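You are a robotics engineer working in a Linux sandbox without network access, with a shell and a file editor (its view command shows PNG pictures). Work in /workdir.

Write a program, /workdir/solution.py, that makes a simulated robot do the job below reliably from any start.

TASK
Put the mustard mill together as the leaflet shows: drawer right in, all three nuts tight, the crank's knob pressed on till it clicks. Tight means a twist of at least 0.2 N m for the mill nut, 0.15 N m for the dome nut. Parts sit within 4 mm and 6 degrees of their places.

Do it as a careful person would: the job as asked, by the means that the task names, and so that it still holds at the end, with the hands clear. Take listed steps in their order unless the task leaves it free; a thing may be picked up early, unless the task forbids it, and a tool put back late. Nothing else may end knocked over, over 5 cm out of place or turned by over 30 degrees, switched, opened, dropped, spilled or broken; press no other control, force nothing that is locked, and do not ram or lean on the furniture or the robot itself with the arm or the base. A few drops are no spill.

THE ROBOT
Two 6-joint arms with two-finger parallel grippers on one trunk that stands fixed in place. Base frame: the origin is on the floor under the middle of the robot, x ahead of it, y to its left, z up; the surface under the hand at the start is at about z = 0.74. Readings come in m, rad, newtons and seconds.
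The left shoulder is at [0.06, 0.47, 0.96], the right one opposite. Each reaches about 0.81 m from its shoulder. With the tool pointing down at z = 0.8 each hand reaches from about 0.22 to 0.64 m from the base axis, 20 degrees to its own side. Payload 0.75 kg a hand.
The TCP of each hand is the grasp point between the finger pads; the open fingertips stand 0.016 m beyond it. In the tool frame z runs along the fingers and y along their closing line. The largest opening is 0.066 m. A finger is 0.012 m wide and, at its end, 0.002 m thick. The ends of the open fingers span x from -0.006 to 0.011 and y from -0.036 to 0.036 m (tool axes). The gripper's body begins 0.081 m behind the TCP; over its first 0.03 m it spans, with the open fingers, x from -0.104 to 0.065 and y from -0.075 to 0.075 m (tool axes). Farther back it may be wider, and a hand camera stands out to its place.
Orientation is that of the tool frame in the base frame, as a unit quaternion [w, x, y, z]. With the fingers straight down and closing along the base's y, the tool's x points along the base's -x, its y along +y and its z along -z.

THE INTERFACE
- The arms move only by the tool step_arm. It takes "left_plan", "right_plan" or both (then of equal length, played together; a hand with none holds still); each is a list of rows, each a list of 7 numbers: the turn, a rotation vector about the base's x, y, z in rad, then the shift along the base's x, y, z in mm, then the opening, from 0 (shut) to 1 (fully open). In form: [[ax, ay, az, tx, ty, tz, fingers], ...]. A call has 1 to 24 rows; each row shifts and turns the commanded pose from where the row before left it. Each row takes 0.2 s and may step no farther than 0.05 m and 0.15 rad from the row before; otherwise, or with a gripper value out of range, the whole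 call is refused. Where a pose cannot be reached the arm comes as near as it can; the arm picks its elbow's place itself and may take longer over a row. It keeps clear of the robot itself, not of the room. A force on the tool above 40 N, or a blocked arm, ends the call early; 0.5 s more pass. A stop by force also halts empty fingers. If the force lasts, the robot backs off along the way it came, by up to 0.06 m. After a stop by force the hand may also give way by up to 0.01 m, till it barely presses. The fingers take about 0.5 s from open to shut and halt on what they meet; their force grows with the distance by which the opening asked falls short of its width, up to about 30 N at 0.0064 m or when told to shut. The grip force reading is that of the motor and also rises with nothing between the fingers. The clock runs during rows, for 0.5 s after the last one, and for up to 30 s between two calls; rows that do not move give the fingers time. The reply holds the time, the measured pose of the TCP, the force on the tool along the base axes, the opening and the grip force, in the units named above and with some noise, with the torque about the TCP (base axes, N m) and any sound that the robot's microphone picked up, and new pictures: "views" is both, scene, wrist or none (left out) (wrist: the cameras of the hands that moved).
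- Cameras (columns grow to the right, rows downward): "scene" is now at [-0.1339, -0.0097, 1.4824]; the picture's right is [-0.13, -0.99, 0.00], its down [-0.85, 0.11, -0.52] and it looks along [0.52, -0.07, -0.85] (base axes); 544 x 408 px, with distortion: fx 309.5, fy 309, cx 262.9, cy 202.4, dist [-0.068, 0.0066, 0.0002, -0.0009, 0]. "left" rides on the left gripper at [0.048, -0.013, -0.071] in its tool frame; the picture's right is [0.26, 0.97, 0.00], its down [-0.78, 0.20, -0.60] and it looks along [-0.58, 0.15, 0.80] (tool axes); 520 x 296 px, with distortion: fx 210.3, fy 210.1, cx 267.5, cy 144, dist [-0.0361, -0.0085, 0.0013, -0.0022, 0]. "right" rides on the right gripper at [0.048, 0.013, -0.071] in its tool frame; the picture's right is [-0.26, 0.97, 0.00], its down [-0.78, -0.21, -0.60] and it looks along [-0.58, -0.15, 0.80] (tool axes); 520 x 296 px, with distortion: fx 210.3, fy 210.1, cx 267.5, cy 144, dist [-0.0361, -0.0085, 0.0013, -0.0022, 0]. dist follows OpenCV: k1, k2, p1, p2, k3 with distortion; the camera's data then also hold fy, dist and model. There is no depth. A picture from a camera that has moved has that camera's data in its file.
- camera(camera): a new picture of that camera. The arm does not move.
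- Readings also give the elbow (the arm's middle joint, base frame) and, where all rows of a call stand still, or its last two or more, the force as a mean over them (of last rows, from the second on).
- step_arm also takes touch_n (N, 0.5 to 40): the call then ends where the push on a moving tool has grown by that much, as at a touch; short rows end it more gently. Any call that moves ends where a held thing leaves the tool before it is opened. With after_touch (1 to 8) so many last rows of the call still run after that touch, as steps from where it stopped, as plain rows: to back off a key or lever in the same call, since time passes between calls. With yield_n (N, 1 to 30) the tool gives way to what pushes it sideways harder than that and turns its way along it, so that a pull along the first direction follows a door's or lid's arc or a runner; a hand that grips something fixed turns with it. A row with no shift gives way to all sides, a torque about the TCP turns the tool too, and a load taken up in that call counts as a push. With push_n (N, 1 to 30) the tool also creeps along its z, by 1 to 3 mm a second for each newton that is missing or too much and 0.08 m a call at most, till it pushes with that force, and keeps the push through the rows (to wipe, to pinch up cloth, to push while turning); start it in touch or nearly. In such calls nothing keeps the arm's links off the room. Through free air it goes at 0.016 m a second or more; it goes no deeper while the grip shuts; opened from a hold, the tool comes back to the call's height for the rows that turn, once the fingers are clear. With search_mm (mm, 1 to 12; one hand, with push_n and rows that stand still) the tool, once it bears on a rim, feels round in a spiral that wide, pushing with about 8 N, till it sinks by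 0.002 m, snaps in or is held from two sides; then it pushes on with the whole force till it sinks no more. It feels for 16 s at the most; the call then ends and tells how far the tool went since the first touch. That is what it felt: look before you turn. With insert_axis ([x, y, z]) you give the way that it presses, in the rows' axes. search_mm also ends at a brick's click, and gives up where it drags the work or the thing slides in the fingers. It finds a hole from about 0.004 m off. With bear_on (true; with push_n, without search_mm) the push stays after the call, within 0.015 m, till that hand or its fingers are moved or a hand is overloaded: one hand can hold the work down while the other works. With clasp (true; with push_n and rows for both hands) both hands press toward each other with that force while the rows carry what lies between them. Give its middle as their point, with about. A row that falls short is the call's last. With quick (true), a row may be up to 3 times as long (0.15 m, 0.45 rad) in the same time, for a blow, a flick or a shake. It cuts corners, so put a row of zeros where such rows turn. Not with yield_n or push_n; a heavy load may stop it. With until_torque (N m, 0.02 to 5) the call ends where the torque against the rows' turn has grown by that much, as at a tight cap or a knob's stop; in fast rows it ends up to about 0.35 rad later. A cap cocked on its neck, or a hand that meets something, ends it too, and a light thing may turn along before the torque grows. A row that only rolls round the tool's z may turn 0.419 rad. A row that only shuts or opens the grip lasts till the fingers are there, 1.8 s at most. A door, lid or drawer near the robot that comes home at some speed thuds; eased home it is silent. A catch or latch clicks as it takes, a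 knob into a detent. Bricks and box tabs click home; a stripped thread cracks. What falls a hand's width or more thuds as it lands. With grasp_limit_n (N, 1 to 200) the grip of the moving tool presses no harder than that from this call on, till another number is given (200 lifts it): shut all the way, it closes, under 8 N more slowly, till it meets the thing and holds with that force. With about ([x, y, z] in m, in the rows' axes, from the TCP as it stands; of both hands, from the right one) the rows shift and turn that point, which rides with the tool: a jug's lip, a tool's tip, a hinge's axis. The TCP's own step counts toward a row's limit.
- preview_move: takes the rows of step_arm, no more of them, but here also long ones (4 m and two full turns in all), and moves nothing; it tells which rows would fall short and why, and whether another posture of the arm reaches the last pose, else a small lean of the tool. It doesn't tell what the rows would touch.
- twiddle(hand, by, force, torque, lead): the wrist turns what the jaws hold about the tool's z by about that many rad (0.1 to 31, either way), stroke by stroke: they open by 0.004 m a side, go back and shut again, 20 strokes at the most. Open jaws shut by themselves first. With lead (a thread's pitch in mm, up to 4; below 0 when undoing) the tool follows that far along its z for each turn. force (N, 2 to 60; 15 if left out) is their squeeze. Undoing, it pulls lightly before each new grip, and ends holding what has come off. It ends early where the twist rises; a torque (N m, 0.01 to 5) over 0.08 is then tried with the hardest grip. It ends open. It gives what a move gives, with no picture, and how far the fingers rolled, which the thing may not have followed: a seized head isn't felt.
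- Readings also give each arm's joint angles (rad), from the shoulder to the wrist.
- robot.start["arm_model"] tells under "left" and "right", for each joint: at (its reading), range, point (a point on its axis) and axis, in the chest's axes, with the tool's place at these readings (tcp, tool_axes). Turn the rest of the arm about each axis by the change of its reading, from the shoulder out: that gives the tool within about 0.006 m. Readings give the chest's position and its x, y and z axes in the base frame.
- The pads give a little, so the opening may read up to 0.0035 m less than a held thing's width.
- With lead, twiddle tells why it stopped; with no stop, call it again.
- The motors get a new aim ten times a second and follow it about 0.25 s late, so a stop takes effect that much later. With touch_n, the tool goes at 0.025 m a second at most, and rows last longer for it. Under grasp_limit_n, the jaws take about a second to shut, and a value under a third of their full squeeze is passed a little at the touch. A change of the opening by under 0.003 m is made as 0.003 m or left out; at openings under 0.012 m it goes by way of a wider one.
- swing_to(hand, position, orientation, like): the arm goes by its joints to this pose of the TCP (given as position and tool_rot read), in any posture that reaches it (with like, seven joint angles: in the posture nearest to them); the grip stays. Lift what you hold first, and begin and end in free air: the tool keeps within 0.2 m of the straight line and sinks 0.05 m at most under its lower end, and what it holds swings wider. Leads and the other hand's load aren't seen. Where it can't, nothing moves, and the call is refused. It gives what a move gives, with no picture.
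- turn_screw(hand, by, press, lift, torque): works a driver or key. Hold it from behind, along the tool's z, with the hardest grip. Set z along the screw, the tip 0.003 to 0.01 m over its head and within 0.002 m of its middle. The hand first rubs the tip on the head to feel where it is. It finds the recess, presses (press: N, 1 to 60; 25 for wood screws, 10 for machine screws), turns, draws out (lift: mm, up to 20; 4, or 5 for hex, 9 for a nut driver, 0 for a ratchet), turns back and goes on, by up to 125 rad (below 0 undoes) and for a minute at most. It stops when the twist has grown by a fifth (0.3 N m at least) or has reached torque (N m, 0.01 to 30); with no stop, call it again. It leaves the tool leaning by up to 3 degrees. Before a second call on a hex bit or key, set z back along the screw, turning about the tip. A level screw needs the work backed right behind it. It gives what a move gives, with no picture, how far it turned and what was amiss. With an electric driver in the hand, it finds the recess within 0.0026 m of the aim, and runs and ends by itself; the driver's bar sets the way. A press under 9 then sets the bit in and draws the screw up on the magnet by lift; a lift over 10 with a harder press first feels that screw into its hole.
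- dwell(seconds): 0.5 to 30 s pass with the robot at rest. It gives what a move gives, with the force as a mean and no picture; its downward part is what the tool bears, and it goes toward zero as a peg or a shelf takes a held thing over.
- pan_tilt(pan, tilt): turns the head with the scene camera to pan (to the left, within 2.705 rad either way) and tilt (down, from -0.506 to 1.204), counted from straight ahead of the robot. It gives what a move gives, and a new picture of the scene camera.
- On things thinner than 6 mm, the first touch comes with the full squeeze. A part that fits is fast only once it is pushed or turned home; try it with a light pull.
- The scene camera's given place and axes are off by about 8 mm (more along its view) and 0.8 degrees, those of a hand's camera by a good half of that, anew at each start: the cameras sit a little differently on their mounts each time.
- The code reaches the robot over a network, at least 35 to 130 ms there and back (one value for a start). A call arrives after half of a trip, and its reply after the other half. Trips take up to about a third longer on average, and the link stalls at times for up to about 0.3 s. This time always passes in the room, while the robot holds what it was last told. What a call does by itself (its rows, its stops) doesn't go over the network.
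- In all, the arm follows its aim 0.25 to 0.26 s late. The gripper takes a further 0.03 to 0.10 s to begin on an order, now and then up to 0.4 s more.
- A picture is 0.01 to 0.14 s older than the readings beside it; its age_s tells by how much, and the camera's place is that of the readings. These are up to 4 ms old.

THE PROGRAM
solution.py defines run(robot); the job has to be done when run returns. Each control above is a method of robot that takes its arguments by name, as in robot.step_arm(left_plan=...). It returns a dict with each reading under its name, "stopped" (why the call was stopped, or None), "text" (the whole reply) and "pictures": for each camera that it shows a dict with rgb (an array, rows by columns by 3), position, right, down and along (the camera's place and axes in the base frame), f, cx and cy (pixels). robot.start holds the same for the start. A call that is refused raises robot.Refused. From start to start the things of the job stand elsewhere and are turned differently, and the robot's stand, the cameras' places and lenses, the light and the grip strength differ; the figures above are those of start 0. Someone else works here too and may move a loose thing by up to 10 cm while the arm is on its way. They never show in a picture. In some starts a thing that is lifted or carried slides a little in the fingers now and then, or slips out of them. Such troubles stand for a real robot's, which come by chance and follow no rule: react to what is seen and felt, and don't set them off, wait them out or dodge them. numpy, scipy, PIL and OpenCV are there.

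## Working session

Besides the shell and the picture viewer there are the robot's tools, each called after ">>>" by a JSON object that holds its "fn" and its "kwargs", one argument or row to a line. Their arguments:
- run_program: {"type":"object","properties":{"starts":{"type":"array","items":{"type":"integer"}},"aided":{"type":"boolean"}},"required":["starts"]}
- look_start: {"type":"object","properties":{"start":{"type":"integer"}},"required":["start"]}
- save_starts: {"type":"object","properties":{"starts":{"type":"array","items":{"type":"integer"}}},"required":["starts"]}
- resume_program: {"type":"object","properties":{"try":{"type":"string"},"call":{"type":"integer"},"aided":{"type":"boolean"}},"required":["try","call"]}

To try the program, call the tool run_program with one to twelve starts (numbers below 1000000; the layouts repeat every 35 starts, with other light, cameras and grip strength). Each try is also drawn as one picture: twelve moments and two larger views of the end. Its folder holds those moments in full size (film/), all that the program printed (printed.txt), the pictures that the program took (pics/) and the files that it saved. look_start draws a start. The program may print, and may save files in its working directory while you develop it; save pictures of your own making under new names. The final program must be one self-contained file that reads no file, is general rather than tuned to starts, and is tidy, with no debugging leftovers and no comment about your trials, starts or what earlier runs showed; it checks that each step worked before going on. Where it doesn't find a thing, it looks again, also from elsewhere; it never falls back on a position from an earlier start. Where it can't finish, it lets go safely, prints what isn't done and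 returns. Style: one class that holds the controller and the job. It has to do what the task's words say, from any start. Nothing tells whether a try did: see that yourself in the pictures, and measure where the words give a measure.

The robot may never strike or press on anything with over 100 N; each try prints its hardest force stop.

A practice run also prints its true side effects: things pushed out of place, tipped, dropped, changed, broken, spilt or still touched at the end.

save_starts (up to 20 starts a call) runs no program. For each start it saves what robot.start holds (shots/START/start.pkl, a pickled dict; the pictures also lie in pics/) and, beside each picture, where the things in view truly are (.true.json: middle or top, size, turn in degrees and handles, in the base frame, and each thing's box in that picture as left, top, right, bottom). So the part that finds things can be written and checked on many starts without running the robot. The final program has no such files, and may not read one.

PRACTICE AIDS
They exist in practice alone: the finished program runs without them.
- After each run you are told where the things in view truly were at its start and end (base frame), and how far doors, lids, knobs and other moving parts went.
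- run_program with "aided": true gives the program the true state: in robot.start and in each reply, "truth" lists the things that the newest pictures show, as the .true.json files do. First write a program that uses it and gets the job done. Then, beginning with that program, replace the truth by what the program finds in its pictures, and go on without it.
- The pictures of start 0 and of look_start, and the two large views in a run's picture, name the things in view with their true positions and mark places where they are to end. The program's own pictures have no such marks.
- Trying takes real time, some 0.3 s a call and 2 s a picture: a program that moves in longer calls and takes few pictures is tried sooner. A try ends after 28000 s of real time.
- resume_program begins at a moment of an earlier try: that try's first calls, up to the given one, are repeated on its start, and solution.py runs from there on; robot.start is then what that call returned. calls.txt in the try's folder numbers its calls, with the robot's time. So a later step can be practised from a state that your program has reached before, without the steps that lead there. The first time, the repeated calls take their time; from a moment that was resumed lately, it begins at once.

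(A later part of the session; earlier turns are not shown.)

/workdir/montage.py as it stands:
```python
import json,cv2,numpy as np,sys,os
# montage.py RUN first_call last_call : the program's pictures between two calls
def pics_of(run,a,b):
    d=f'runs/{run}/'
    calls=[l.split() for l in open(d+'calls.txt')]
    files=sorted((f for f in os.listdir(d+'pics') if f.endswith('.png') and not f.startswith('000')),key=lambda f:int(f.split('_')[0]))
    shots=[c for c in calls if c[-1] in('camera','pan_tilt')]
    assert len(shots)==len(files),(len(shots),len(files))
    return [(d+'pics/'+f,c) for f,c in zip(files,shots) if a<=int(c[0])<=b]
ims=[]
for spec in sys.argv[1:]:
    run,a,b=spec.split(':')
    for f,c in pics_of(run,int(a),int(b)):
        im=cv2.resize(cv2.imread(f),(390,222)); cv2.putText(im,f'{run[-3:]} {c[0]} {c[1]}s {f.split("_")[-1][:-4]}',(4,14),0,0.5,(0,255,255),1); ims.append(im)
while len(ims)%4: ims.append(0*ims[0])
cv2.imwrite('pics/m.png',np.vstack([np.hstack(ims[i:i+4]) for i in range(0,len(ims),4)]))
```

```bash
cd /workdir; md5sum solution.py final_d.py; ls; wc -l solution.py; cat src/h_screw.py
```

```text
24c8055d10bcd5e801b3200b71b6e25a  solution.py
24c8055d10bcd5e801b3200b71b6e25a  final_d.py
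crop.py
dev.py
dry_a.txt
dry_b.txt
dry_c.txt
dry_d.txt
e10.py
e11.py
e12.py
e3.py
e4.py
e5.py
e6.py
e7.py
e8.py
e9.py
ev.sh
f0.py
f1.py
f10.py
f2.py
f3.py
f4.py
f5.py
f6.py
f7.py
f8.py
f9.py
final_a.py
final_b.py
final_c.py
final_d.py
fits.py
lg.sh
lint.py
log.txt
m_body.py
mk.sh
mkfinal.py
mont.py
montage.py
old
p1.txt
p2.txt
pics
plot.py
runs
shots
solution.py
src
start0
t1.py
t_aim.py
t_b.py
t_ba.py
t_ba2.py
t_c2.py
t_ck.py
t_col.py
t_crank.py
t_d.py
t_dd.py
t_det.py
t_drv.py
t_drv2.py
t_dry.py
t_elbow.py
t_hex.py
t_hist.py
t_i.py
t_i2.py
t_ik.py
t_ik2.py
t_ik3.py
t_insp.py
t_k.py
t_lane.py
t_lf.py
t_lf2.py
t_m.py
t_mis.py
t_o.py
t_p.py
t_plan.py
t_q.py
t_r.py
t_range.py
t_reg.py
t_sc.py
t_snag.py
t_st.py
t_st2.py
t_st3.py
t_st4.py
t_st5.py
t_tr.py
t_trim.py
t_v.py
t_x.py
tab.py
wrap.py
x_dev.py
x_exp.py
zo.py
zoom.py
2113 solution.py
    # ------------------------------------------------------------ screwing and pressing

    def easy_run(self, hand, tools, opening, obstacles):
        """Through how many of the tool poses the hand can go at ease, free to draw back; less a little for strain."""
        joints, count = self.joints_to(hand, tools[0]), 0
        for tool in tools:
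            joints = self.joints_to(hand, tool, PARKED if joints is None else joints)
            if strain(joints) > 3 or strain(self.joints_to(hand, backed(tool, STANDOFF), joints)) > 8 or (
                    min(self.clearance(hand, joints, gripper(opening), obstacles)) < 2):
                break
            count += 1 - strain(joints) / 3 / len(tools)
        return count

    def longest_arc(self, hand, tool_of, opening, obstacles):
        """The longest clockwise run of azimuths, up to 150 degrees, through which the hand can go at ease."""
        best, start = np.zeros(0), 180
        while start > -180:
            azimuths = start - 5 * np.arange(31)
            count = int(np.ceil(self.easy_run(hand, [tool_of(azimuth) for azimuth in azimuths], opening, obstacles)))
            best, start = max(best, azimuths[:count], key=len), start - 5 * (count + 1)
        return best

    def twist_after(self, hand, name, tools):
        """Goes through the tool poses; gives the torque then read against a clockwise turn of the nut, in N m."""
        self.follow(hand, tools, free=False)
        lever = (self.where(hand)[:3, 3] - self.where(name)[:3, 3]) / 1000
        return (self.readings[hand + '_ft_torque'] + np.cross(lever, self.readings[hand + '_force']))[2]

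    def tighten(self, name, hands):
        """Runs a nut down its thread stroke by stroke, till three grips in a row have met the twist that is tight.

        A first stroke with open fingers tells how much of the twist read is the arm's own friction. As that varies
        along the arc, each of the three grips has to meet the twist farther along it.
        """
        (seat_z, tight), opening, marks = THREADS[sort_of(name)], 36, [name] + ['crank'] * ('crank' in self.fitted)

        def tool(azimuth, lean, lower=0.0):
            x, y, z = self.where(name)[:3, 3]
            return pose((x, y, max(z + 10.5, seat_z + 12.5) - lower), aimed(azimuth, lean)) @ pose(-PAD)

        first = self.where(name)[2, 3]
        arcs = [(self.longest_arc(hand, lambda azimuth: tool(azimuth, lean, max(first - seat_z - 3, -1)), opening,
                                  self.obstacles([name], OTHER[hand] if len(hands) == 1 else None)), hand, lean)
                for hand in hands for lean in (0, 15, 25, 30, 35, 40, 45, 50)]
        arc, hand, lean = max(arcs, key=lambda option: len(option[0]))
        if len(arc) < 7:
            raise RuntimeError(f'no hand can turn the {name}')
        if len(hands) > 1:
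            self.travel(OTHER[hand])
        self.arms[hand].opening, self.unsure = opening, name
        self.travel(hand, backed(tool(arc[0], lean), 30))
        if name not in self.look(hand, *marks):
            raise RuntimeError(f'the {name} is not on its thread')
        self.steer(hand, tool(arc[0], lean), (1.5, 1.5, 2.5))
        friction = np.median([self.twist_after(hand, name, [tool(azimuth, lean) for azimuth in leg])
                              for leg in np.array_split(arc[1:], 5)])
        turned, reached, firm = 0, arc[-1], 0
        self.note('friction', hand, lean, arc[0], arc[-1], friction)
        while firm < 3:
            if turned > 3600 or turned > 1080 and self.where(name)[2, 3] > max(first - PITCH, seat_z + 3):
                raise RuntimeError(f'the {name} does not get tight')
            way_back = np.linspace(reached, arc[0], int((arc[0] - reached) / 7) + 2)
            self.follow(hand, [tool(azimuth, lean) for azimuth in way_back[1:]])
            for _ in range(3):
                self.look(hand, *marks)
                self.steer(hand, tool(arc[0], lean), (1.2, 1.2, 2.3))
                if self.grip(hand, 26):
                    break
                self.set_opening(hand, opening)
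            else:
                raise RuntimeError(f'the grip missed the {name}')
            top, lower = self.where(name)[2, 3], 1.5 if turned < 400 else 0.5
            twists = []
            legs = np.array_split(arc[1:], len(arc) // 2 if firm or top < seat_z + 1 else 1)
            for count, leg in enumerate(legs):
                twist = self.twist_after(hand, name, [tool(azimuth, lean, lower) for azimuth in leg])
                met = twist - friction > tight and count >= min(2 * firm, len(legs) // 2) or self.readings['stopped']
                reached = leg[-1]
                twists.append(twist - friction)
                if met:
                    break
            self.note('STROKE', turned, f'gap {top - seat_z:.2f}', (np.array(twists) * 100).round().astype(int), self.readings['stopped'] or '', truth=marks)
            if self.readings['stopped']:
                reached = min(arc, key=lambda azimuth: apart(tool(azimuth, lean), self.where(hand))[1])
            turned, firm = turned + arc[0] - reached, firm + 1 if met and top < seat_z + 2.5 else 0
            self.set_opening(hand, opening)
            self.poses[name][2, 3] = max(top - PITCH * (arc[0] - reached) / 360, seat_z)
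            self.loosen(name, doubt_of(np.eye(4), 0, (0.03, 0.03, 0.25)))
            self.look(hand, *marks)
        self.draw_back(hand, opening)
        self.unsure = None

    def crank_heading(self):
        return heading(self.where('crank')[:3, 0]) % 360

    def lead_crank(self, goal, hands):
        """Turns the crank toward an azimuth as far as a hand can, the open fingers astride its end; gives that hand."""
        def tool(azimuth, lean, skew):
            end = CRANK_ARM * level(azimuth) + (CRANK_Z + (4 if 'dome nut' in self.done else -1)) * Z
            return backed(pose(end, aimed(azimuth + 180 + skew, lean)) @ pose(-PAD), -5)

        def way():
            return np.linspace(self.crank_heading(), goal, int(abs(goal - self.crank_heading()) / 4) + 2)

        obstacles = self.obstacles(but=['crank', 'knob'])
        runs = {(hand, lean, skew): self.easy_run(hand, [backed(tool(way()[0], lean, skew), STANDOFF)] + [
            tool(azimuth, lean, skew) for azimuth in way()], 40, obstacles) - abs(skew) / 200 - abs(lean - 58) / 100
            for hand in hands for lean in (45, 58, 70) for skew in (-30, -15, 0, 15, 30)}
        hand, *slant = best = max(runs, key=runs.get)
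        self.note('LEAD', best, runs[best], len(way()))
        if runs[best] < 1:
            raise RuntimeError('no hand can turn the crank')
        end = way()[min(round(runs[best] - 0.6), len(way())) - 1]
        self.travel(OTHER[hand])
        self.arms[hand].opening = 40
        self.travel(hand, backed(tool(self.crank_heading(), *slant), STANDOFF))
        for back in (25, 0):
            self.check_crank(hand)
            self.steer(hand, backed(tool(self.crank_heading(), *slant), back), 1.0)
        self.set_opening(hand, 28 if 'knob' in self.fitted else 25)
        goal = end + np.sign(end - self.crank_heading())
        self.follow(hand, [tool(azimuth, *slant) for azimuth in way()], free=False)
        reached = min(way(), key=lambda azimuth: apart(tool(azimuth, *slant), self.where(hand))[0])
        self.poses['crank'] = pose(rotation=turn(Z, reached - self.crank_heading())) @ self.poses['crank']
        self.look(hand, 'crank')
        return hand

    def crank_looks_red(self):
        """Whether the last picture is red where the crank is thought to be; the leaflet's lines can feign its edges."""
        picture = self.view.picture
        along = apply(inverse(self.view.camera) @ self.lie_of('crank'), lattice(range(-8, 87, 2), [0], [5]))
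        return np.percentile(sample(picture.tone, project(picture.lens, along)) @ HUE_AXES[2], 25) < -0.1

    def check_crank(self, hand):
        """Looks whether the crank stands as thought; if not, takes the swing that fits best for the next try."""
        if 'crank' in self.look(hand, 'crank'):
            return
        swung, matches = [pose(rotation=turn(Z, swing)) @ self.poses['crank'] for swing in range(0, 360, 10)], []
        for self.poses['crank'] in swung:
            found = self.measure(hand, self.view.picture, 'crank')[0]
            matches.append(found.match * min(found.count / 60, 1))
        self.poses['crank'] = swung[np.argmax(matches) * (max(matches) > 0.5)]
        raise RuntimeError('the crank is not where it was')

    def point_crank(self):
        """Turns the crank to where the leaflet shows it."""
        for _ in range(6):
            if abs(self.crank_heading() - CRANK_SHOWN) < 3:
                return
            hand = self.lead_crank(CRANK_SHOWN, HANDS)
            self.draw_back(hand, 40)
            self.check_crank(hand)
        raise RuntimeError('the crank does not stay as the leaflet shows it')

    def press_knob(self):
        """Presses on the knob with the shut fingertips, harder and harder till it clicks."""
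        def tool(azimuth, lean, above):
            top = self.where('knob')[:3, 3] + (KNOB_TOP + above) * Z
            return pose(top, aimed(azimuth, lean)) @ pose((-PAD[0] - 5 * (lean > 0), 0, -15))

        def option(hand, azimuth, lean):
            stations = [(tool(azimuth, lean, above), 0) for above in (-8, 25)]
            return self.burden(hand, stations, obstacles) + lean / 10, hand, azimuth, lean

        obstacles, ways = self.obstacles(but=['knob']), itertools.product(HANDS, range(0, 360, 15), UPRIGHT_LEANS)
        cost, hand, *slant = min(itertools.starmap(option, ways))
        self.note('PRESS', cost, hand, slant)
        if cost == np.inf:
            raise RuntimeError('no hand can press the knob')
        self.travel(OTHER[hand])
        self.arms[hand].opening, self.unsure = WIDEST, 'knob'
        self.travel(hand, tool(*slant, 25))
        if 'knob' not in self.look(hand, 'crank', 'knob'):
            raise RuntimeError('the knob is not on its pin')
        self.set_opening(hand, 0)
        self.steer(hand, tool(*slant, 5), 0.7)
        self.slide(hand, tool(*slant, -1), 3, free=False)
        for force in range(4, 53, 4):
            self.follow(hand, [tool(*slant, -1)] * 2, free=False, force=-force * Z)
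            self.note('force', force, np.array(self.readings[hand + '_force']))
            if self.clicked() or self.readings[hand + '_force'][2] > 33:
                break
        self.slide(hand, tool(*slant, 25), free=False)
        self.set_opening(hand, WIDEST)
        self.loosen('knob', doubt_of(np.eye(4), 1, (0.5, 0.5, 2)))
        if 'knob' not in self.look(hand, 'crank', 'knob') or not self.clicked():
            raise RuntimeError('the knob does not click')
        self.unsure = None

    def clicked(self):
        return any(word in sound for sound in self.sounds for word in ('snap', 'click'))
```

```bash
cd /workdir; cat src/j_job.py; python3 montage.py 058_start177:945:1010
```

```text
    # ------------------------------------------------------------ the job

    def seated(self, name):
        """Whether a part is on its seat; a nut, anywhere on its thread; the crank droops till its nut is on."""
        along, across = self.shortfall(name)
        deepest = -12 if sort_of(name) in THREADS else -4
        highest, tilt = (6.5, 22) if name == 'crank' else (3.5, 16 if sort_of(name) in TURNING else 6)
        return deepest < along < highest and across < 4 and angle_between(self.where(name)[:3, 2], Z) < tilt

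    def secure(self, name):
        """Takes a seated part to be one with the mill, and screws or presses it home if it needs that."""
        if name not in self.fitted:
            step, m = self.step_for(name), self.where(name)
            seat = min(step.seats, key=lambda seat: np.linalg.norm(self.offset(name, seat)))[:3, 3]
            place = (*seat[:2], m[2, 3]) if sort_of(name) in TURNING else m[:3, 3] * (1, 1, 0) + seat * Z
            m = pose(place, m[:3, :3] if name == 'crank' else turn_between(m[:3, 2], Z) @ m[:3, :3])
            self.believe(name, step.on, inverse(self.where(step.on)) @ m, doubt_of(np.eye(4), 0.3, (0.5, 0.5, 0.5)))
            self.fitted.append(name)
        if sort_of(name) == 'mill nut':
            self.tighten(name, HANDS)
        elif name == 'dome nut':
            self.lead_crank(CRANK_HELD, ['left'])
            self.tighten(name, ['right'])
            self.believe('crank', 'mill', pose(CRANK_Z * Z, turn(Z, self.crank_heading())),
                         doubt_of(np.eye(4), 0.5, 0.3))
            self.draw_back('left', 40)
        elif name == 'knob' and not self.clicked():
            self.press_knob()
        self.done.append(name)

    def put_on(self, sort):
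        """Carries parts till all of this sort are home."""
        for _ in range(10):
            names = [name for name in PARTS if sort_of(name) == sort and name not in self.done]
            if not names:
                return
            self.find_parts()
            seated = [name for name in names if name in self.fitted or self.seated(name)]
            if seated:
                self.secure(seated[0])
                continue
            carry = cheapest(self.plan(name) for name in names)
            if not carry:
                self.unsure = names[0]
                raise RuntimeError(f'no hand can bring the {sort} to its place')
            self.sounds.clear()
            self.move(carry)
        raise RuntimeError(f'the {sort} does not stay in its place')

    def put_back(self, hand):
        """Returns a held part as it lay, else as it now lies in the hand; at last it is let down where it is."""
        arm, name = self.arms[hand], self.arms[hand].load
        arm.returns += 1
        if arm.returns > 3:
            solids = join(self.obstacles(but=[name])[0], moved(GROUND, self.where('board')))
            part = apply(self.where(name), kind_of(name).skin)
            drop = next((drop for drop in range(0, 300, 2) if gap(solids, part - drop * Z) < 1), 0)
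            self.take_command(hand)
            with contextlib.suppress(RuntimeError):
                self.slide(hand, raised(self.where(hand), -drop), free=False)
        else:
            seat, as_held = arm.way_back.seats[0], arm.took_at @ self.poses[name]
            if arm.returns > 1 or strain(self.joints_to(hand, self.tool_for(hand, seat))) == np.inf:
                seat = raised(as_held, lowest(name, seat) - lowest(name, as_held))
            self.lift(hand)
            self.take_command(hand)
            self.place(hand, seat, arm.way_back)
        self.let_go(hand, 'board')

    def recover(self):
        """Gets both hands out of what they were at. A part still held goes back; the one in question is sought anew."""
        self.call('dwell', seconds=1)
        for hand in sorted(HANDS, key=lambda hand: bool(self.arms[hand].load)):
            arm = self.arms[hand]
            if arm.load and self.width(hand) > max(arm.grip - 4, arm.grip / 2):
                self.put_back(hand)
            elif arm.load:
                name, arm.load = arm.load, None
                fall = 0 if self.over_seat(name) else lowest(name, self.lie_of(name))
                self.believe(name, 'board', raised(self.lie_of(name), -fall), np.eye(6))
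                self.draw_back(hand, arm.grip + OPEN_TO_LEAVE)
            elif min(self.clearance(hand, arm.joints, gripper(round(self.width(hand))), self.obstacles())) < 20:
                self.draw_back(hand, max(self.width(hand) + OPEN_TO_LEAVE, arm.opening))
            self.take_command(hand)
            self.travel(hand)
            self.take_command(hand)
        self.parts.discard(self.unsure)
        self.fitted, self.unsure = [name for name in self.fitted if name in self.parts], None

    def persist(self, action, *arguments):
        """Tries a step of the job again after each trouble."""
        for attempt in range(10):
            try:
                if attempt:
                    self.recover()
                return action(*arguments)
            except Exception as trouble:
                print(f'Trouble: {trouble}.')
                self.note('TROUBLE', trouble)
        raise RuntimeError('the trouble lasts')

    def assemble(self):
        try:
            self.persist(self.find_mill)
            for sort in STEPS:
                if sort == 'knob':
                    self.persist(self.point_crank)
                self.persist(self.put_on, sort)
            self.persist(self.point_crank)
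            print('The mustard mill is put together.')
        except RuntimeError as trouble:
            undone = [name for name in PARTS if name not in self.done] or ['turning the crank as the leaflet shows it']
            print(f"Stopped, as {trouble}. Not done: {', '.join(undone)}.")
        with contextlib.suppress(RuntimeError):
            self.persist(self.recover)

    def note(self, *a, **k):
        pass

    def note_finds(self, *a, **k):
        pass


def run(robot):
    MillAssembler(robot).assemble()
```

View /workdir/pics/m.png

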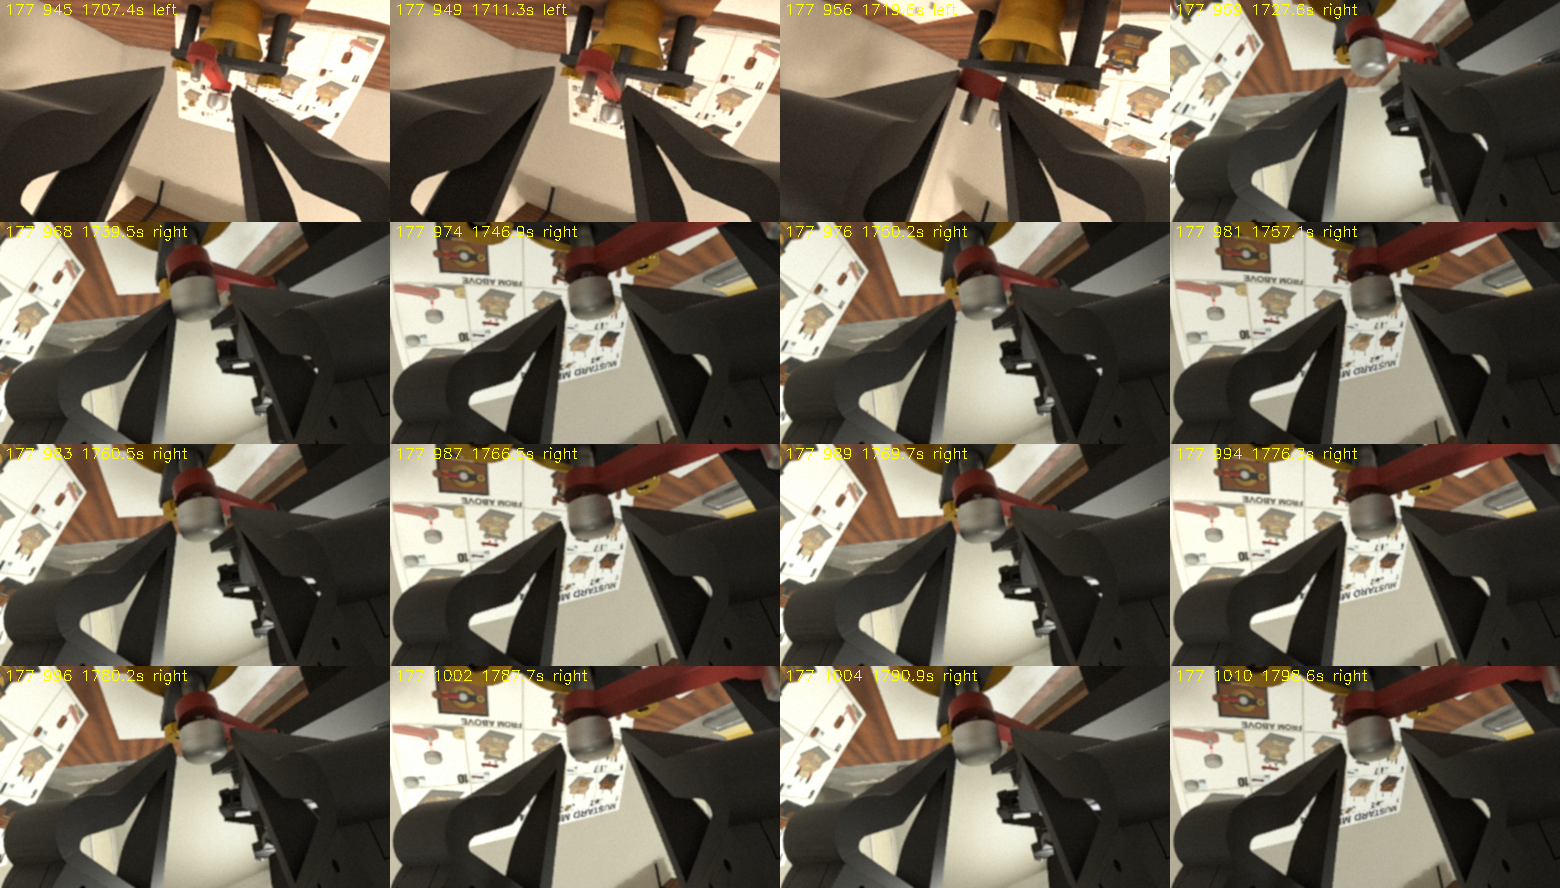

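```bash
cd /workdir; cat montage.py; ls runs | tail -14; ls runs/058_start177/; sed -n 935,1030p runs/058_start177/calls.txt | cut -c1-170
```

```text
import json,cv2,numpy as np,sys,os
# montage.py RUN first_call last_call : the program's pictures between two calls
def pics_of(run,a,b):
    d=f'runs/{run}/'
    calls=[l.split() for l in open(d+'calls.txt')]
    files=sorted((f for f in os.listdir(d+'pics') if f.endswith('.png') and not f.startswith('000')),key=lambda f:int(f.split('_')[0]))
    shots=[c for c in calls if c[-1] in('camera','pan_tilt')]
    assert len(shots)==len(files),(len(shots),len(files))
    return [(d+'pics/'+f,c) for f,c in zip(files,shots) if a<=int(c[0])<=b]
ims=[]
for spec in sys.argv[1:]:
    run,a,b=spec.split(':')
    for f,c in pics_of(run,int(a),int(b)):
        im=cv2.resize(cv2.imread(f),(390,222)); cv2.putText(im,f'{run[-3:]} {c[0]} {c[1]}s {f.split("_")[-1][:-4]}',(4,14),0,0.5,(0,255,255),1); ims.append(im)
while len(ims)%4: ims.append(0*ims[0])
cv2.imwrite('pics/m.png',np.vstack([np.hstack(ims[i:i+4]) for i in range(0,len(ims),4)]))
056_start161
057_start143
058_start175
058_start176
058_start177
058_start179
058_start180
058_start181
058_start183
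058_start187
058_start188
058_start189
058_start201
058_start206
calls.txt
film
film.png
pics
printed.txt
solution.py
935 1690.3 s step_arm
936 1691.2 s step_arm
937 1692.6 s step_arm
938 1693.5 s step_arm
939 1694.5 s step_arm
940 1696.9 s step_arm
941 1697.0 s camera
942 1697.2 s camera
943 1702.7 s step_arm
944 1707.3 s step_arm
945 1707.4 s camera
946 1709.5 s step_arm
947 1710.3 s step_arm
948 1711.1 s step_arm
949 1711.3 s camera
950 1713.4 s step_arm
951 1714.2 s step_arm
952 1715.0 s step_arm
953 1715.8 s step_arm
954 1717.3 s step_arm
955 1719.5 s step_arm
956 1719.6 s camera
957 1724.4 s step_arm
958 1727.6 s step_arm
959 1727.6 s camera
960 1729.7 s step_arm
961 1730.5 s step_arm
962 1731.7 s step_arm
963 1732.8 s step_arm
964 1734.0 s step_arm
965 1735.2 s step_arm
966 1736.6 s step_arm
967 1739.4 s step_arm
968 1739.5 s camera
969 1740.6 s step_arm
970 1741.4 s step_arm
971 1742.4 s step_arm
972 1746.0 s step_arm
973 1746.8 s step_arm
974 1746.9 s camera
975 1750.2 s step_arm
976 1750.2 s camera
977 1751.4 s step_arm
978 1752.4 s step_arm
979 1756.0 s step_arm
980 1757.0 s step_arm
981 1757.1 s camera
982 1760.4 s step_arm
983 1760.5 s camera
984 1761.8 s step_arm
985 1765.4 s step_arm
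986 1766.4 s step_arm
987 1766.5 s camera
988 1769.6 s step_arm
989 1769.7 s camera
990 1770.9 s step_arm
991 1771.9 s step_arm
992 1775.7 s step_arm
993 1776.8 s step_arm
994 1776.8 s camera
995 1780.1 s step_arm
996 1780.2 s camera
997 1781.2 s step_arm
998 1782.0 s step_arm
999 1783.0 s step_arm
1000 1786.6 s step_arm
1001 1787.6 s step_arm
1002 1787.7 s camera
1003 1790.8 s step_arm
1004 1790.9 s camera
1005 1792.3 s step_arm
1006 1793.1 s step_arm
1007 1794.1 s step_arm
1008 1797.7 s step_arm
1009 1798.5 s step_arm
1010 1798.6 s camera
1011 1801.6 s step_arm
1012 1801.7 s camera
1013 1802.9 s step_arm
1014 1803.7 s step_arm
1015 1804.7 s step_arm
1016 1808.4 s step_arm
1017 1809.2 s step_arm
1018 1809.3 s camera
1019 1812.8 s step_arm
1020 1812.9 s camera
1021 1814.2 s step_arm
1022 1815.0 s step_arm
1023 1816.0 s step_arm
1024 1819.6 s step_arm
1025 1820.6 s step_arm
1026 1820.7 s camera
1027 1824.1 s step_arm
1028 1824.2 s camera
1029 1825.2 s step_arm
1030 1826.0 s step_arm
```

```bash
cd /workdir; cat > /tmp/m2.py <<'E'
import sys,cv2,numpy as np
exec(open('/workdir/montage.py').read().split("ims=[]")[0])
run,a,b,step,off=sys.argv[1],*map(int,sys.argv[2:6])
ims=[]
for f,c in pics_of(run,a,b)[off::step]:
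    im=cv2.resize(cv2.imread(f),(390,222)); cv2.putText(im,f'{run[-3:]} {c[0]} {c[1]}s {f.split("_")[-1][:-4]}',(4,14),0,0.5,(0,255,255),1); ims.append(im)
while len(ims)%4: ims.append(0*ims[0])
cv2.imwrite('pics/m.png',np.vstack([np.hstack(ims[i:i+4]) for i in range(0,len(ims),4)]))
E
python3 /tmp/m2.py 058_start177 1010 1190 2 0
```

```text
(no output)
```

View /workdir/pics/m.png

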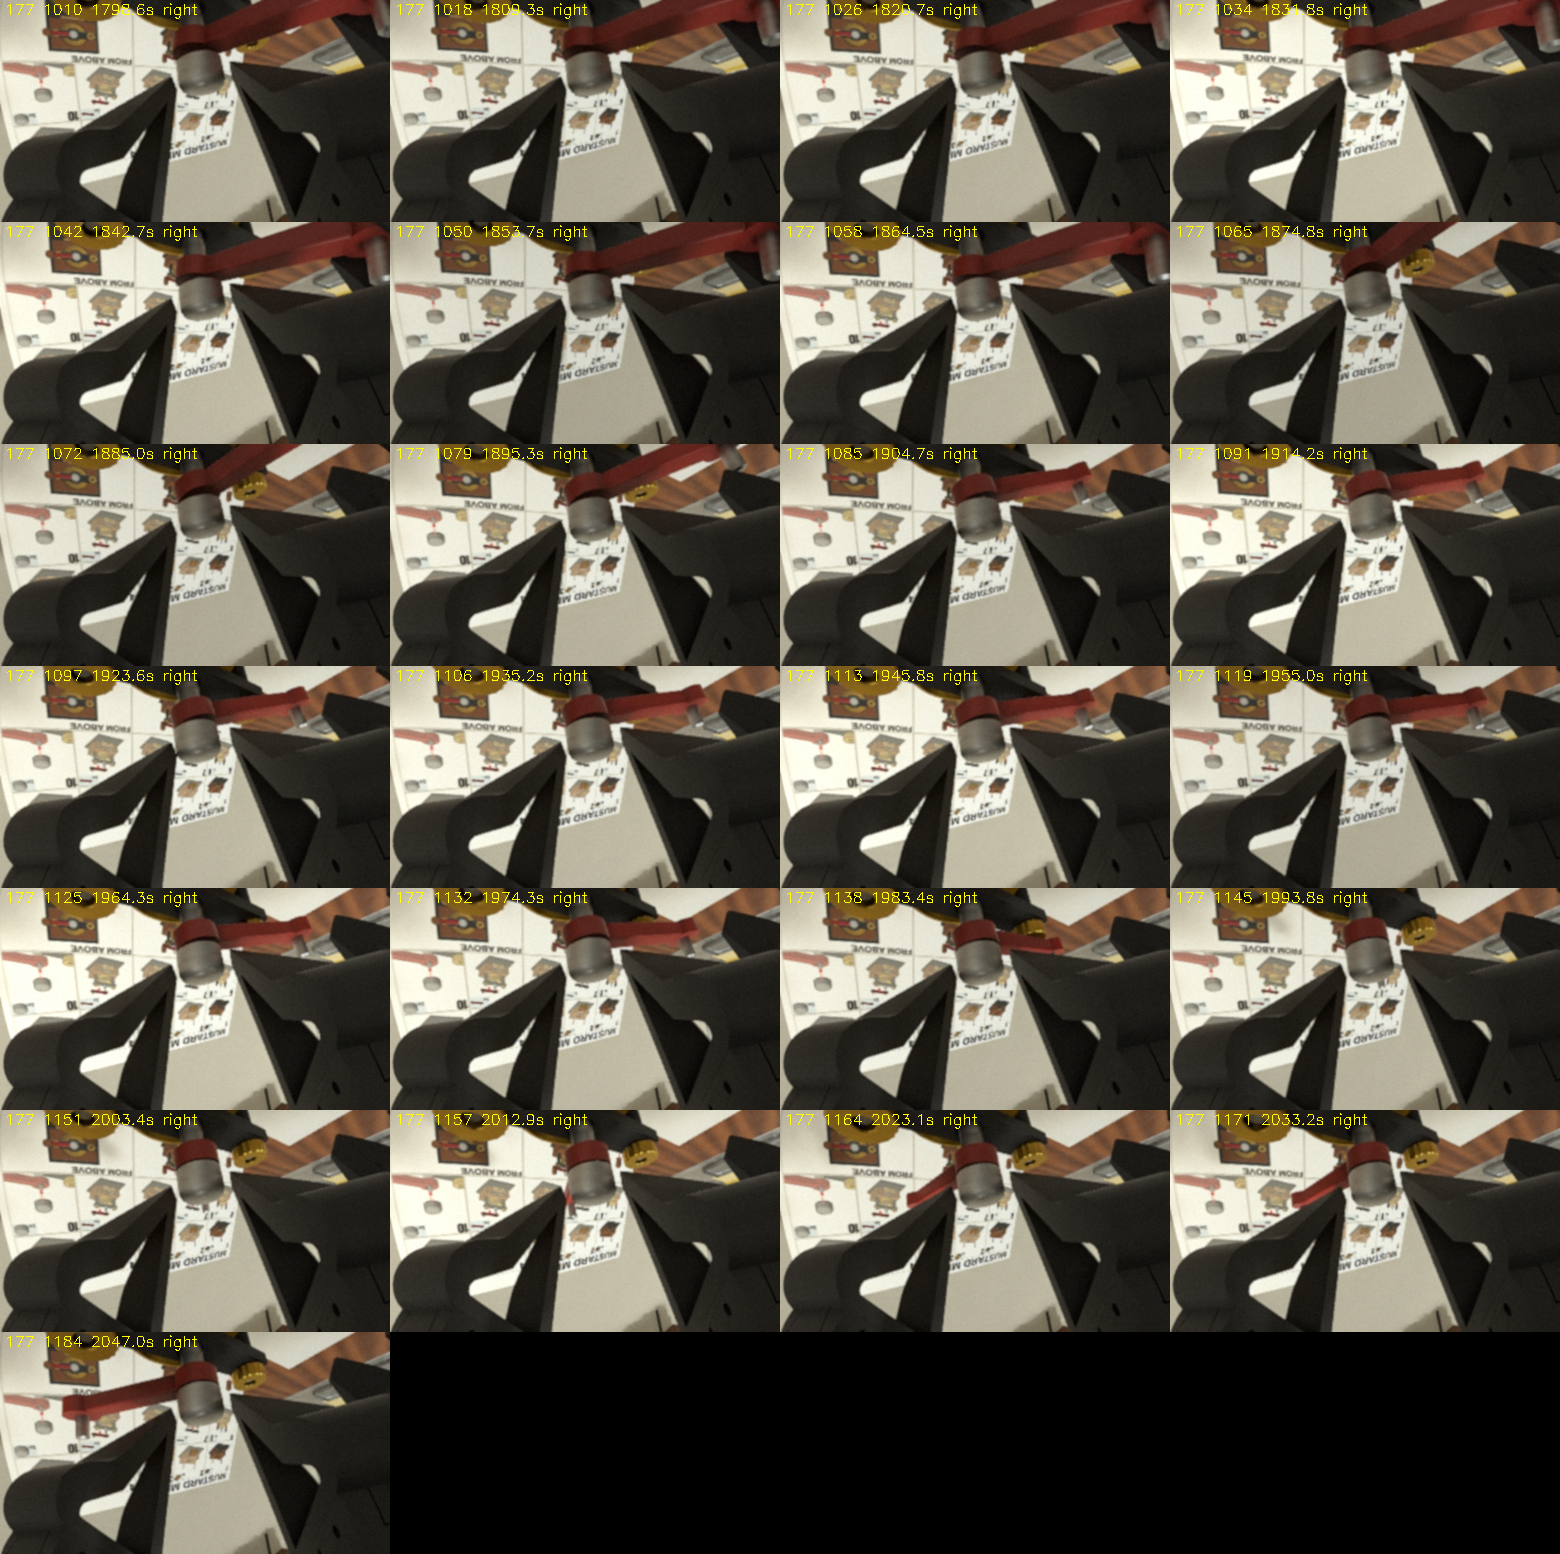

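```bash
cd /workdir; cat > /tmp/m3.py <<'E'
import sys,cv2,numpy as np
exec(open('/workdir/montage.py').read().split("ims=[]")[0])
ims=[]
for spec in sys.argv[1:]:
  run,a,b=spec.split(':')
  for f,c in pics_of(run,int(a),int(b)):
    im=cv2.imread(f); im=(255*(im/255.)**0.65).astype(np.uint8); cv2.putText(im,f'{run[-3:]} {c[0]} {c[1]}s {f.split("_")[-1][:-4]}',(4,14),0,0.5,(0,255,255),1); ims.append(im)
while len(ims)%3: ims.append(0*ims[0])
cv2.imwrite('pics/m.png',np.vstack([np.hstack(ims[i:i+3]) for i in range(0,len(ims),3)]))
E
python3 /tmp/m3.py 058_start177:956:959 058_start177:1044:1090; grep -n "PAD\b" src/*.py | head; grep -n "CRANK" src/d_parts.py; grep -n "crank" src/d_parts.py
```

```text
src/c0_hand.py:5:PAD, WIDEST = np.array([4.5, 0.0, 8.0]), 66.0
src/c0_hand.py:14:    return np.array([(x + grow * np.sign(x - PAD[0]), side * (width / 2 + y), z + grow * (z > 0))
src/d_parts.py:91:    return [Hold(pose(point, tilt @ aimed(azimuth, lean, roll)) @ pose(-PAD), width,
src/e_belief.py:6:GRIPPED, SLIPPED = doubt_of(pose(PAD), (0.6, 0.8, 0.8), (0.7, 0.25, 0.7)), doubt_of(pose(PAD), (1.5, 7, 2), (4, 0.5, 4))
src/f_motion.py:69:        return self.poses[load][:3, 3] if load else PAD
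src/h_screw.py:39:            return pose((x, y, max(z + 10.5, seat_z + 12.5) - lower), aimed(azimuth, lean)) @ pose(-PAD)
src/h_screw.py:100:            return backed(pose(end, aimed(azimuth + 180 + skew, lean)) @ pose(-PAD), -5)
src/h_screw.py:159:            return pose(top, aimed(azimuth, lean)) @ pose((-PAD[0] - 5 * (lean > 0), 0, -15))
9:CONE_Z, BRIDGE_Z, NUT_Z, CRANK_Z, DOME_Z = 51.2, 125.1, 135.0, 153.2, 163.2
10:SHAFT_TOP, CRANK_ARM, PIN_TOP, KNOB_TOP, LEAD_IN, PITCH = 174.2, 78.5, 26.3, 34.0, 4.0, 1.25
60:    end = (CRANK_ARM, 0)
65:                box(11, CRANK_ARM - 7, -6.7, 6.7, 0, 10, RED, 0),
66:                *(line((13, y, z), (CRANK_ARM - 9, y, z)) for y in (-6.7, 6.7) for z in (0, 10)))
128:                  hub_holds() + holds((CRANK_ARM, 0, 22), 7.8, (0, 30), (90, -90), cost=10, firm=False)
151:    'bridge': Step([pose(BRIDGE_Z * Z)], Z, SHAFT_TOP - BRIDGE_Z, (CRANK_Z - BRIDGE_Z, STUD_TOP - BRIDGE_Z), 1),
153:    'crank': Step([pose(CRANK_Z * Z, turn(Z, a)) for a in range(110, 171, 10)], Z, SHAFT_TOP - CRANK_Z, (19, 7.5), 32),
155:    'knob': Step([pose((CRANK_ARM, 0, 10))], Z, PIN_TOP - 10, (PIN_TOP - 10,), on='crank'),
162:CRANK_SHOWN, CRANK_HELD = 270, 116
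59:def crank():
97:    """The crank's hub grips like a hexagon: the pads go on two flats, clear of the arm, and as deep as they can."""
127:    'crank': kind(0.1, crank(), SAME,
153:    'crank': Step([pose(CRANK_Z * Z, turn(Z, a)) for a in range(110, 171, 10)], Z, SHAFT_TOP - CRANK_Z, (19, 7.5), 32),
155:    'knob': Step([pose((CRANK_ARM, 0, 10))], Z, PIN_TOP - 10, (PIN_TOP - 10,), on='crank'),
158:PARTS = ('drawer', 'hopper', 'crank', 'bridge', 'ring', 'knob', 'mill nut 1', 'mill nut 2', 'cone', 'pillar 1',
161:# The crank's azimuth in the leaflet, and while the left hand keeps it from turning with its nut.
```

View /workdir/pics/m.png

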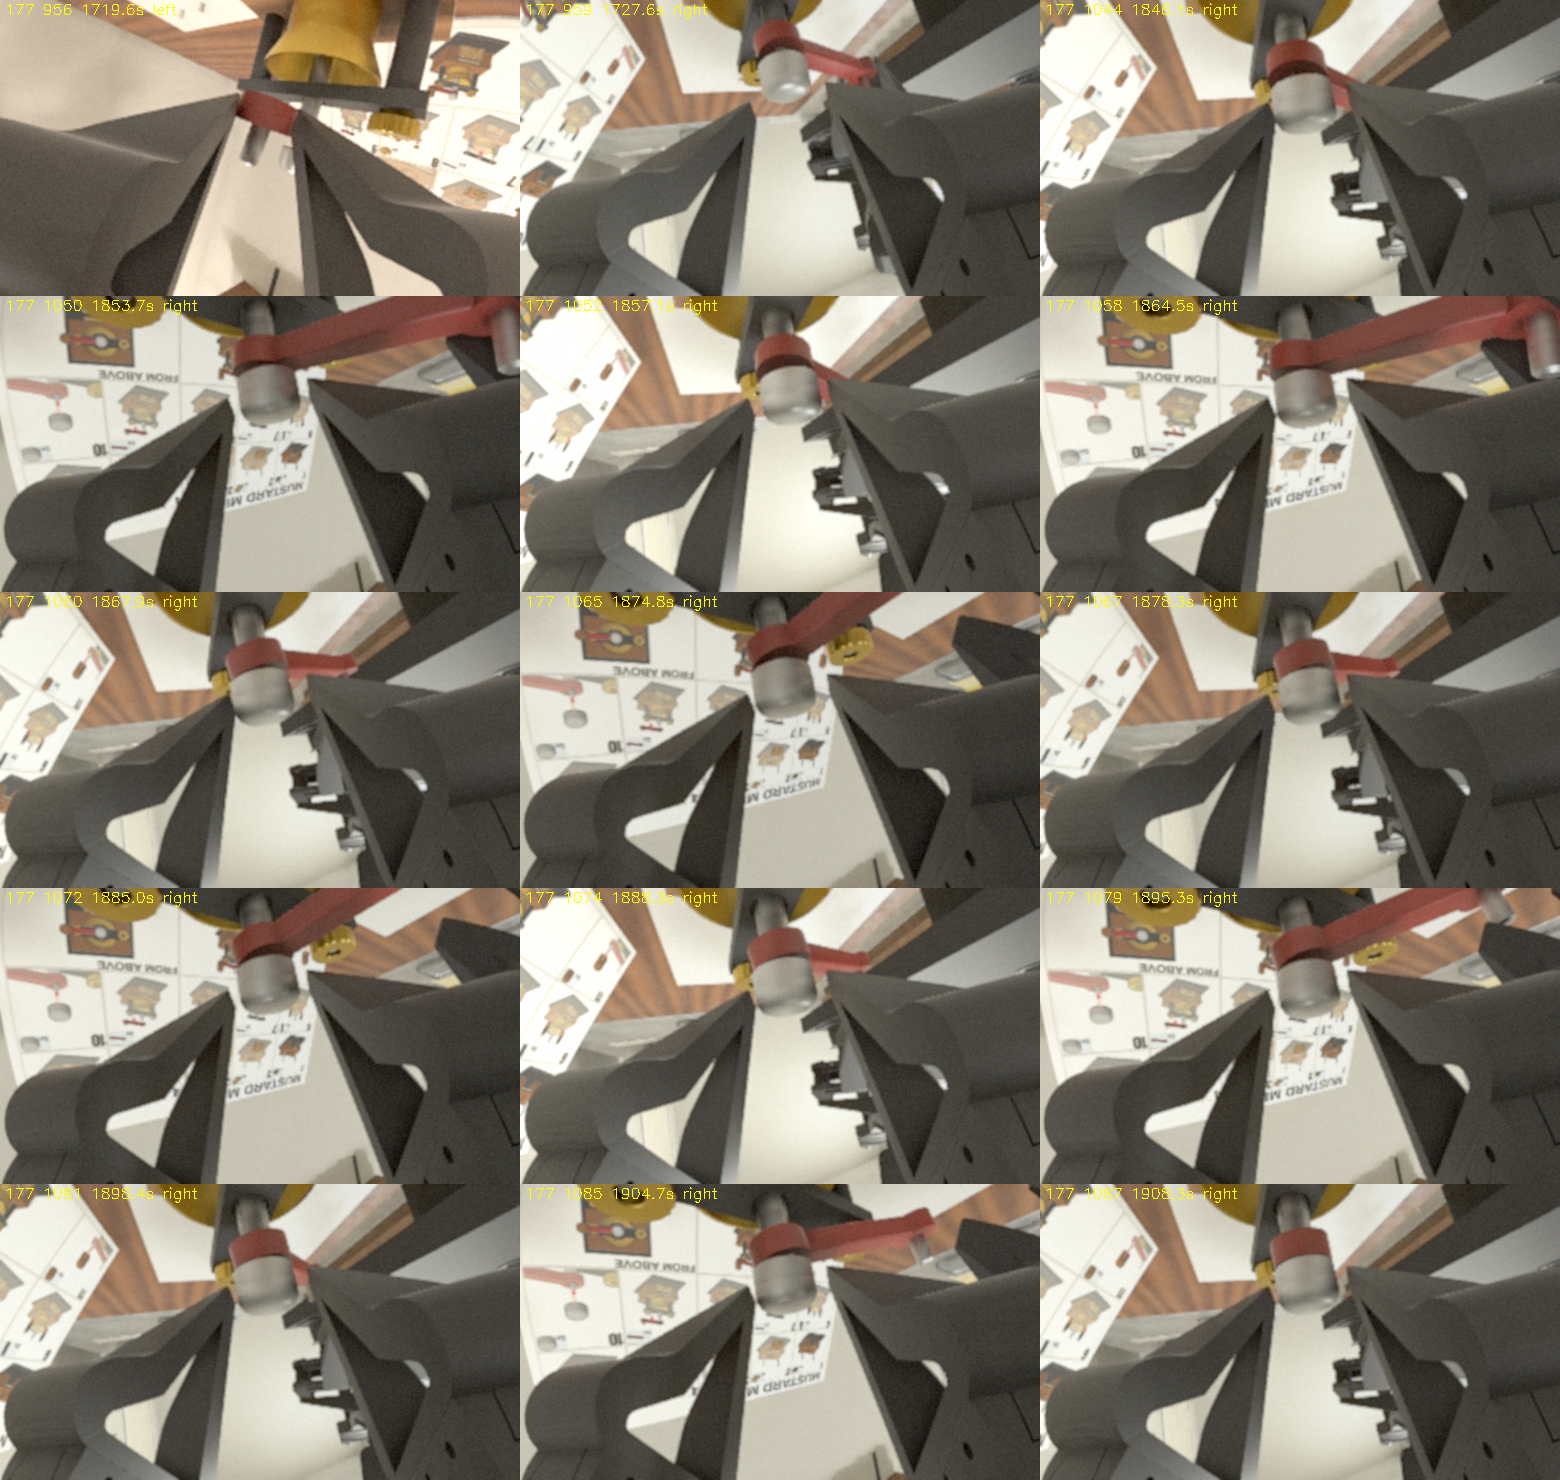

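```bash
cd /workdir; cat > /tmp/m4.py <<'E'
import sys,cv2,numpy as np,glob,itertools
exec(open('/workdir/montage.py').read().split("ims=[]")[0])
ims=[]
for d in sorted(glob.glob('runs/'+sys.argv[1]+'_*')):
    run=d[5:]
    P=pics_of(run,0,99999)
    groups=[list(g) for k,g in itertools.groupby(enumerate(P),key=lambda e:e[1][0].split('_')[-1])]
    longs=[g for g in groups if len(g)>=16 and g[0][1][0].endswith('right.png')]
    print(run,[(g[0][1][1][0],g[-1][1][1][0],len(g)) for g in longs])
    g=[g for g in longs if len(g)>=24][-1]
    for i in (g[0][0]-1,):
        f,c=P[i]
        im=cv2.imread(f)[:220,130:450]; im=(255*(im/255.)**0.8).astype(np.uint8); cv2.putText(im,f'{run[-3:]} {c[0]} {f.split("_")[-1][:-4]}',(4,14),0,0.5,(0,255,255),1); ims.append(im)
while len(ims)%4: ims.append(0*ims[0])
cv2.imwrite('pics/m.png',np.vstack([np.hstack(ims[i:i+4]) for i in range(0,len(ims),4)]))
E
python3 /tmp/m4.py 058; grep -l STROKE runs/*/log.txt | tail -20
```

```text
058_start175 [('417', '578', 39), ('871', '1062', 53)]
058_start176 [('389', '584', 45), ('903', '1100', 53)]
058_start177 [('452', '655', 39), ('674', '849', 38), ('959', '1252', 73)]
058_start179 [('363', '555', 47), ('830', '1094', 71)]
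058_start180 [('377', '574', 47), ('867', '1129', 69)]
058_start181 [('86', '145', 19), ('420', '626', 39), ('644', '928', 36), ('1030', '1215', 49)]
058_start183 [('345', '532', 45), ('822', '1071', 69)]
058_start187 [('407', '595', 39), ('614', '791', 40), ('895', '1039', 35)]
058_start188 [('399', '599', 39), ('877', '1061', 39)]
058_start189 [('383', '593', 54), ('868', '1186', 79)]
058_start201 [('503', '679', 41), ('1030', '1247', 63)]
058_start206 [('413', '610', 39), ('627', '796', 39), ('886', '980', 21), ('995', '1265', 76)]
runs/049_start50/log.txt
runs/049_start71/log.txt
runs/049_start72/log.txt
runs/049_start76/log.txt
runs/049_start79/log.txt
runs/049_start86/log.txt
runs/049_start96/log.txt
runs/051_start105/log.txt
runs/051_start109/log.txt
runs/051_start110/log.txt
runs/051_start112/log.txt
runs/051_start113/log.txt
runs/051_start115/log.txt
runs/051_start119/log.txt
runs/051_start122/log.txt
runs/051_start123/log.txt
runs/051_start124/log.txt
runs/051_start125/log.txt
runs/051_start71/log.txt
runs/056_start161/log.txt
```

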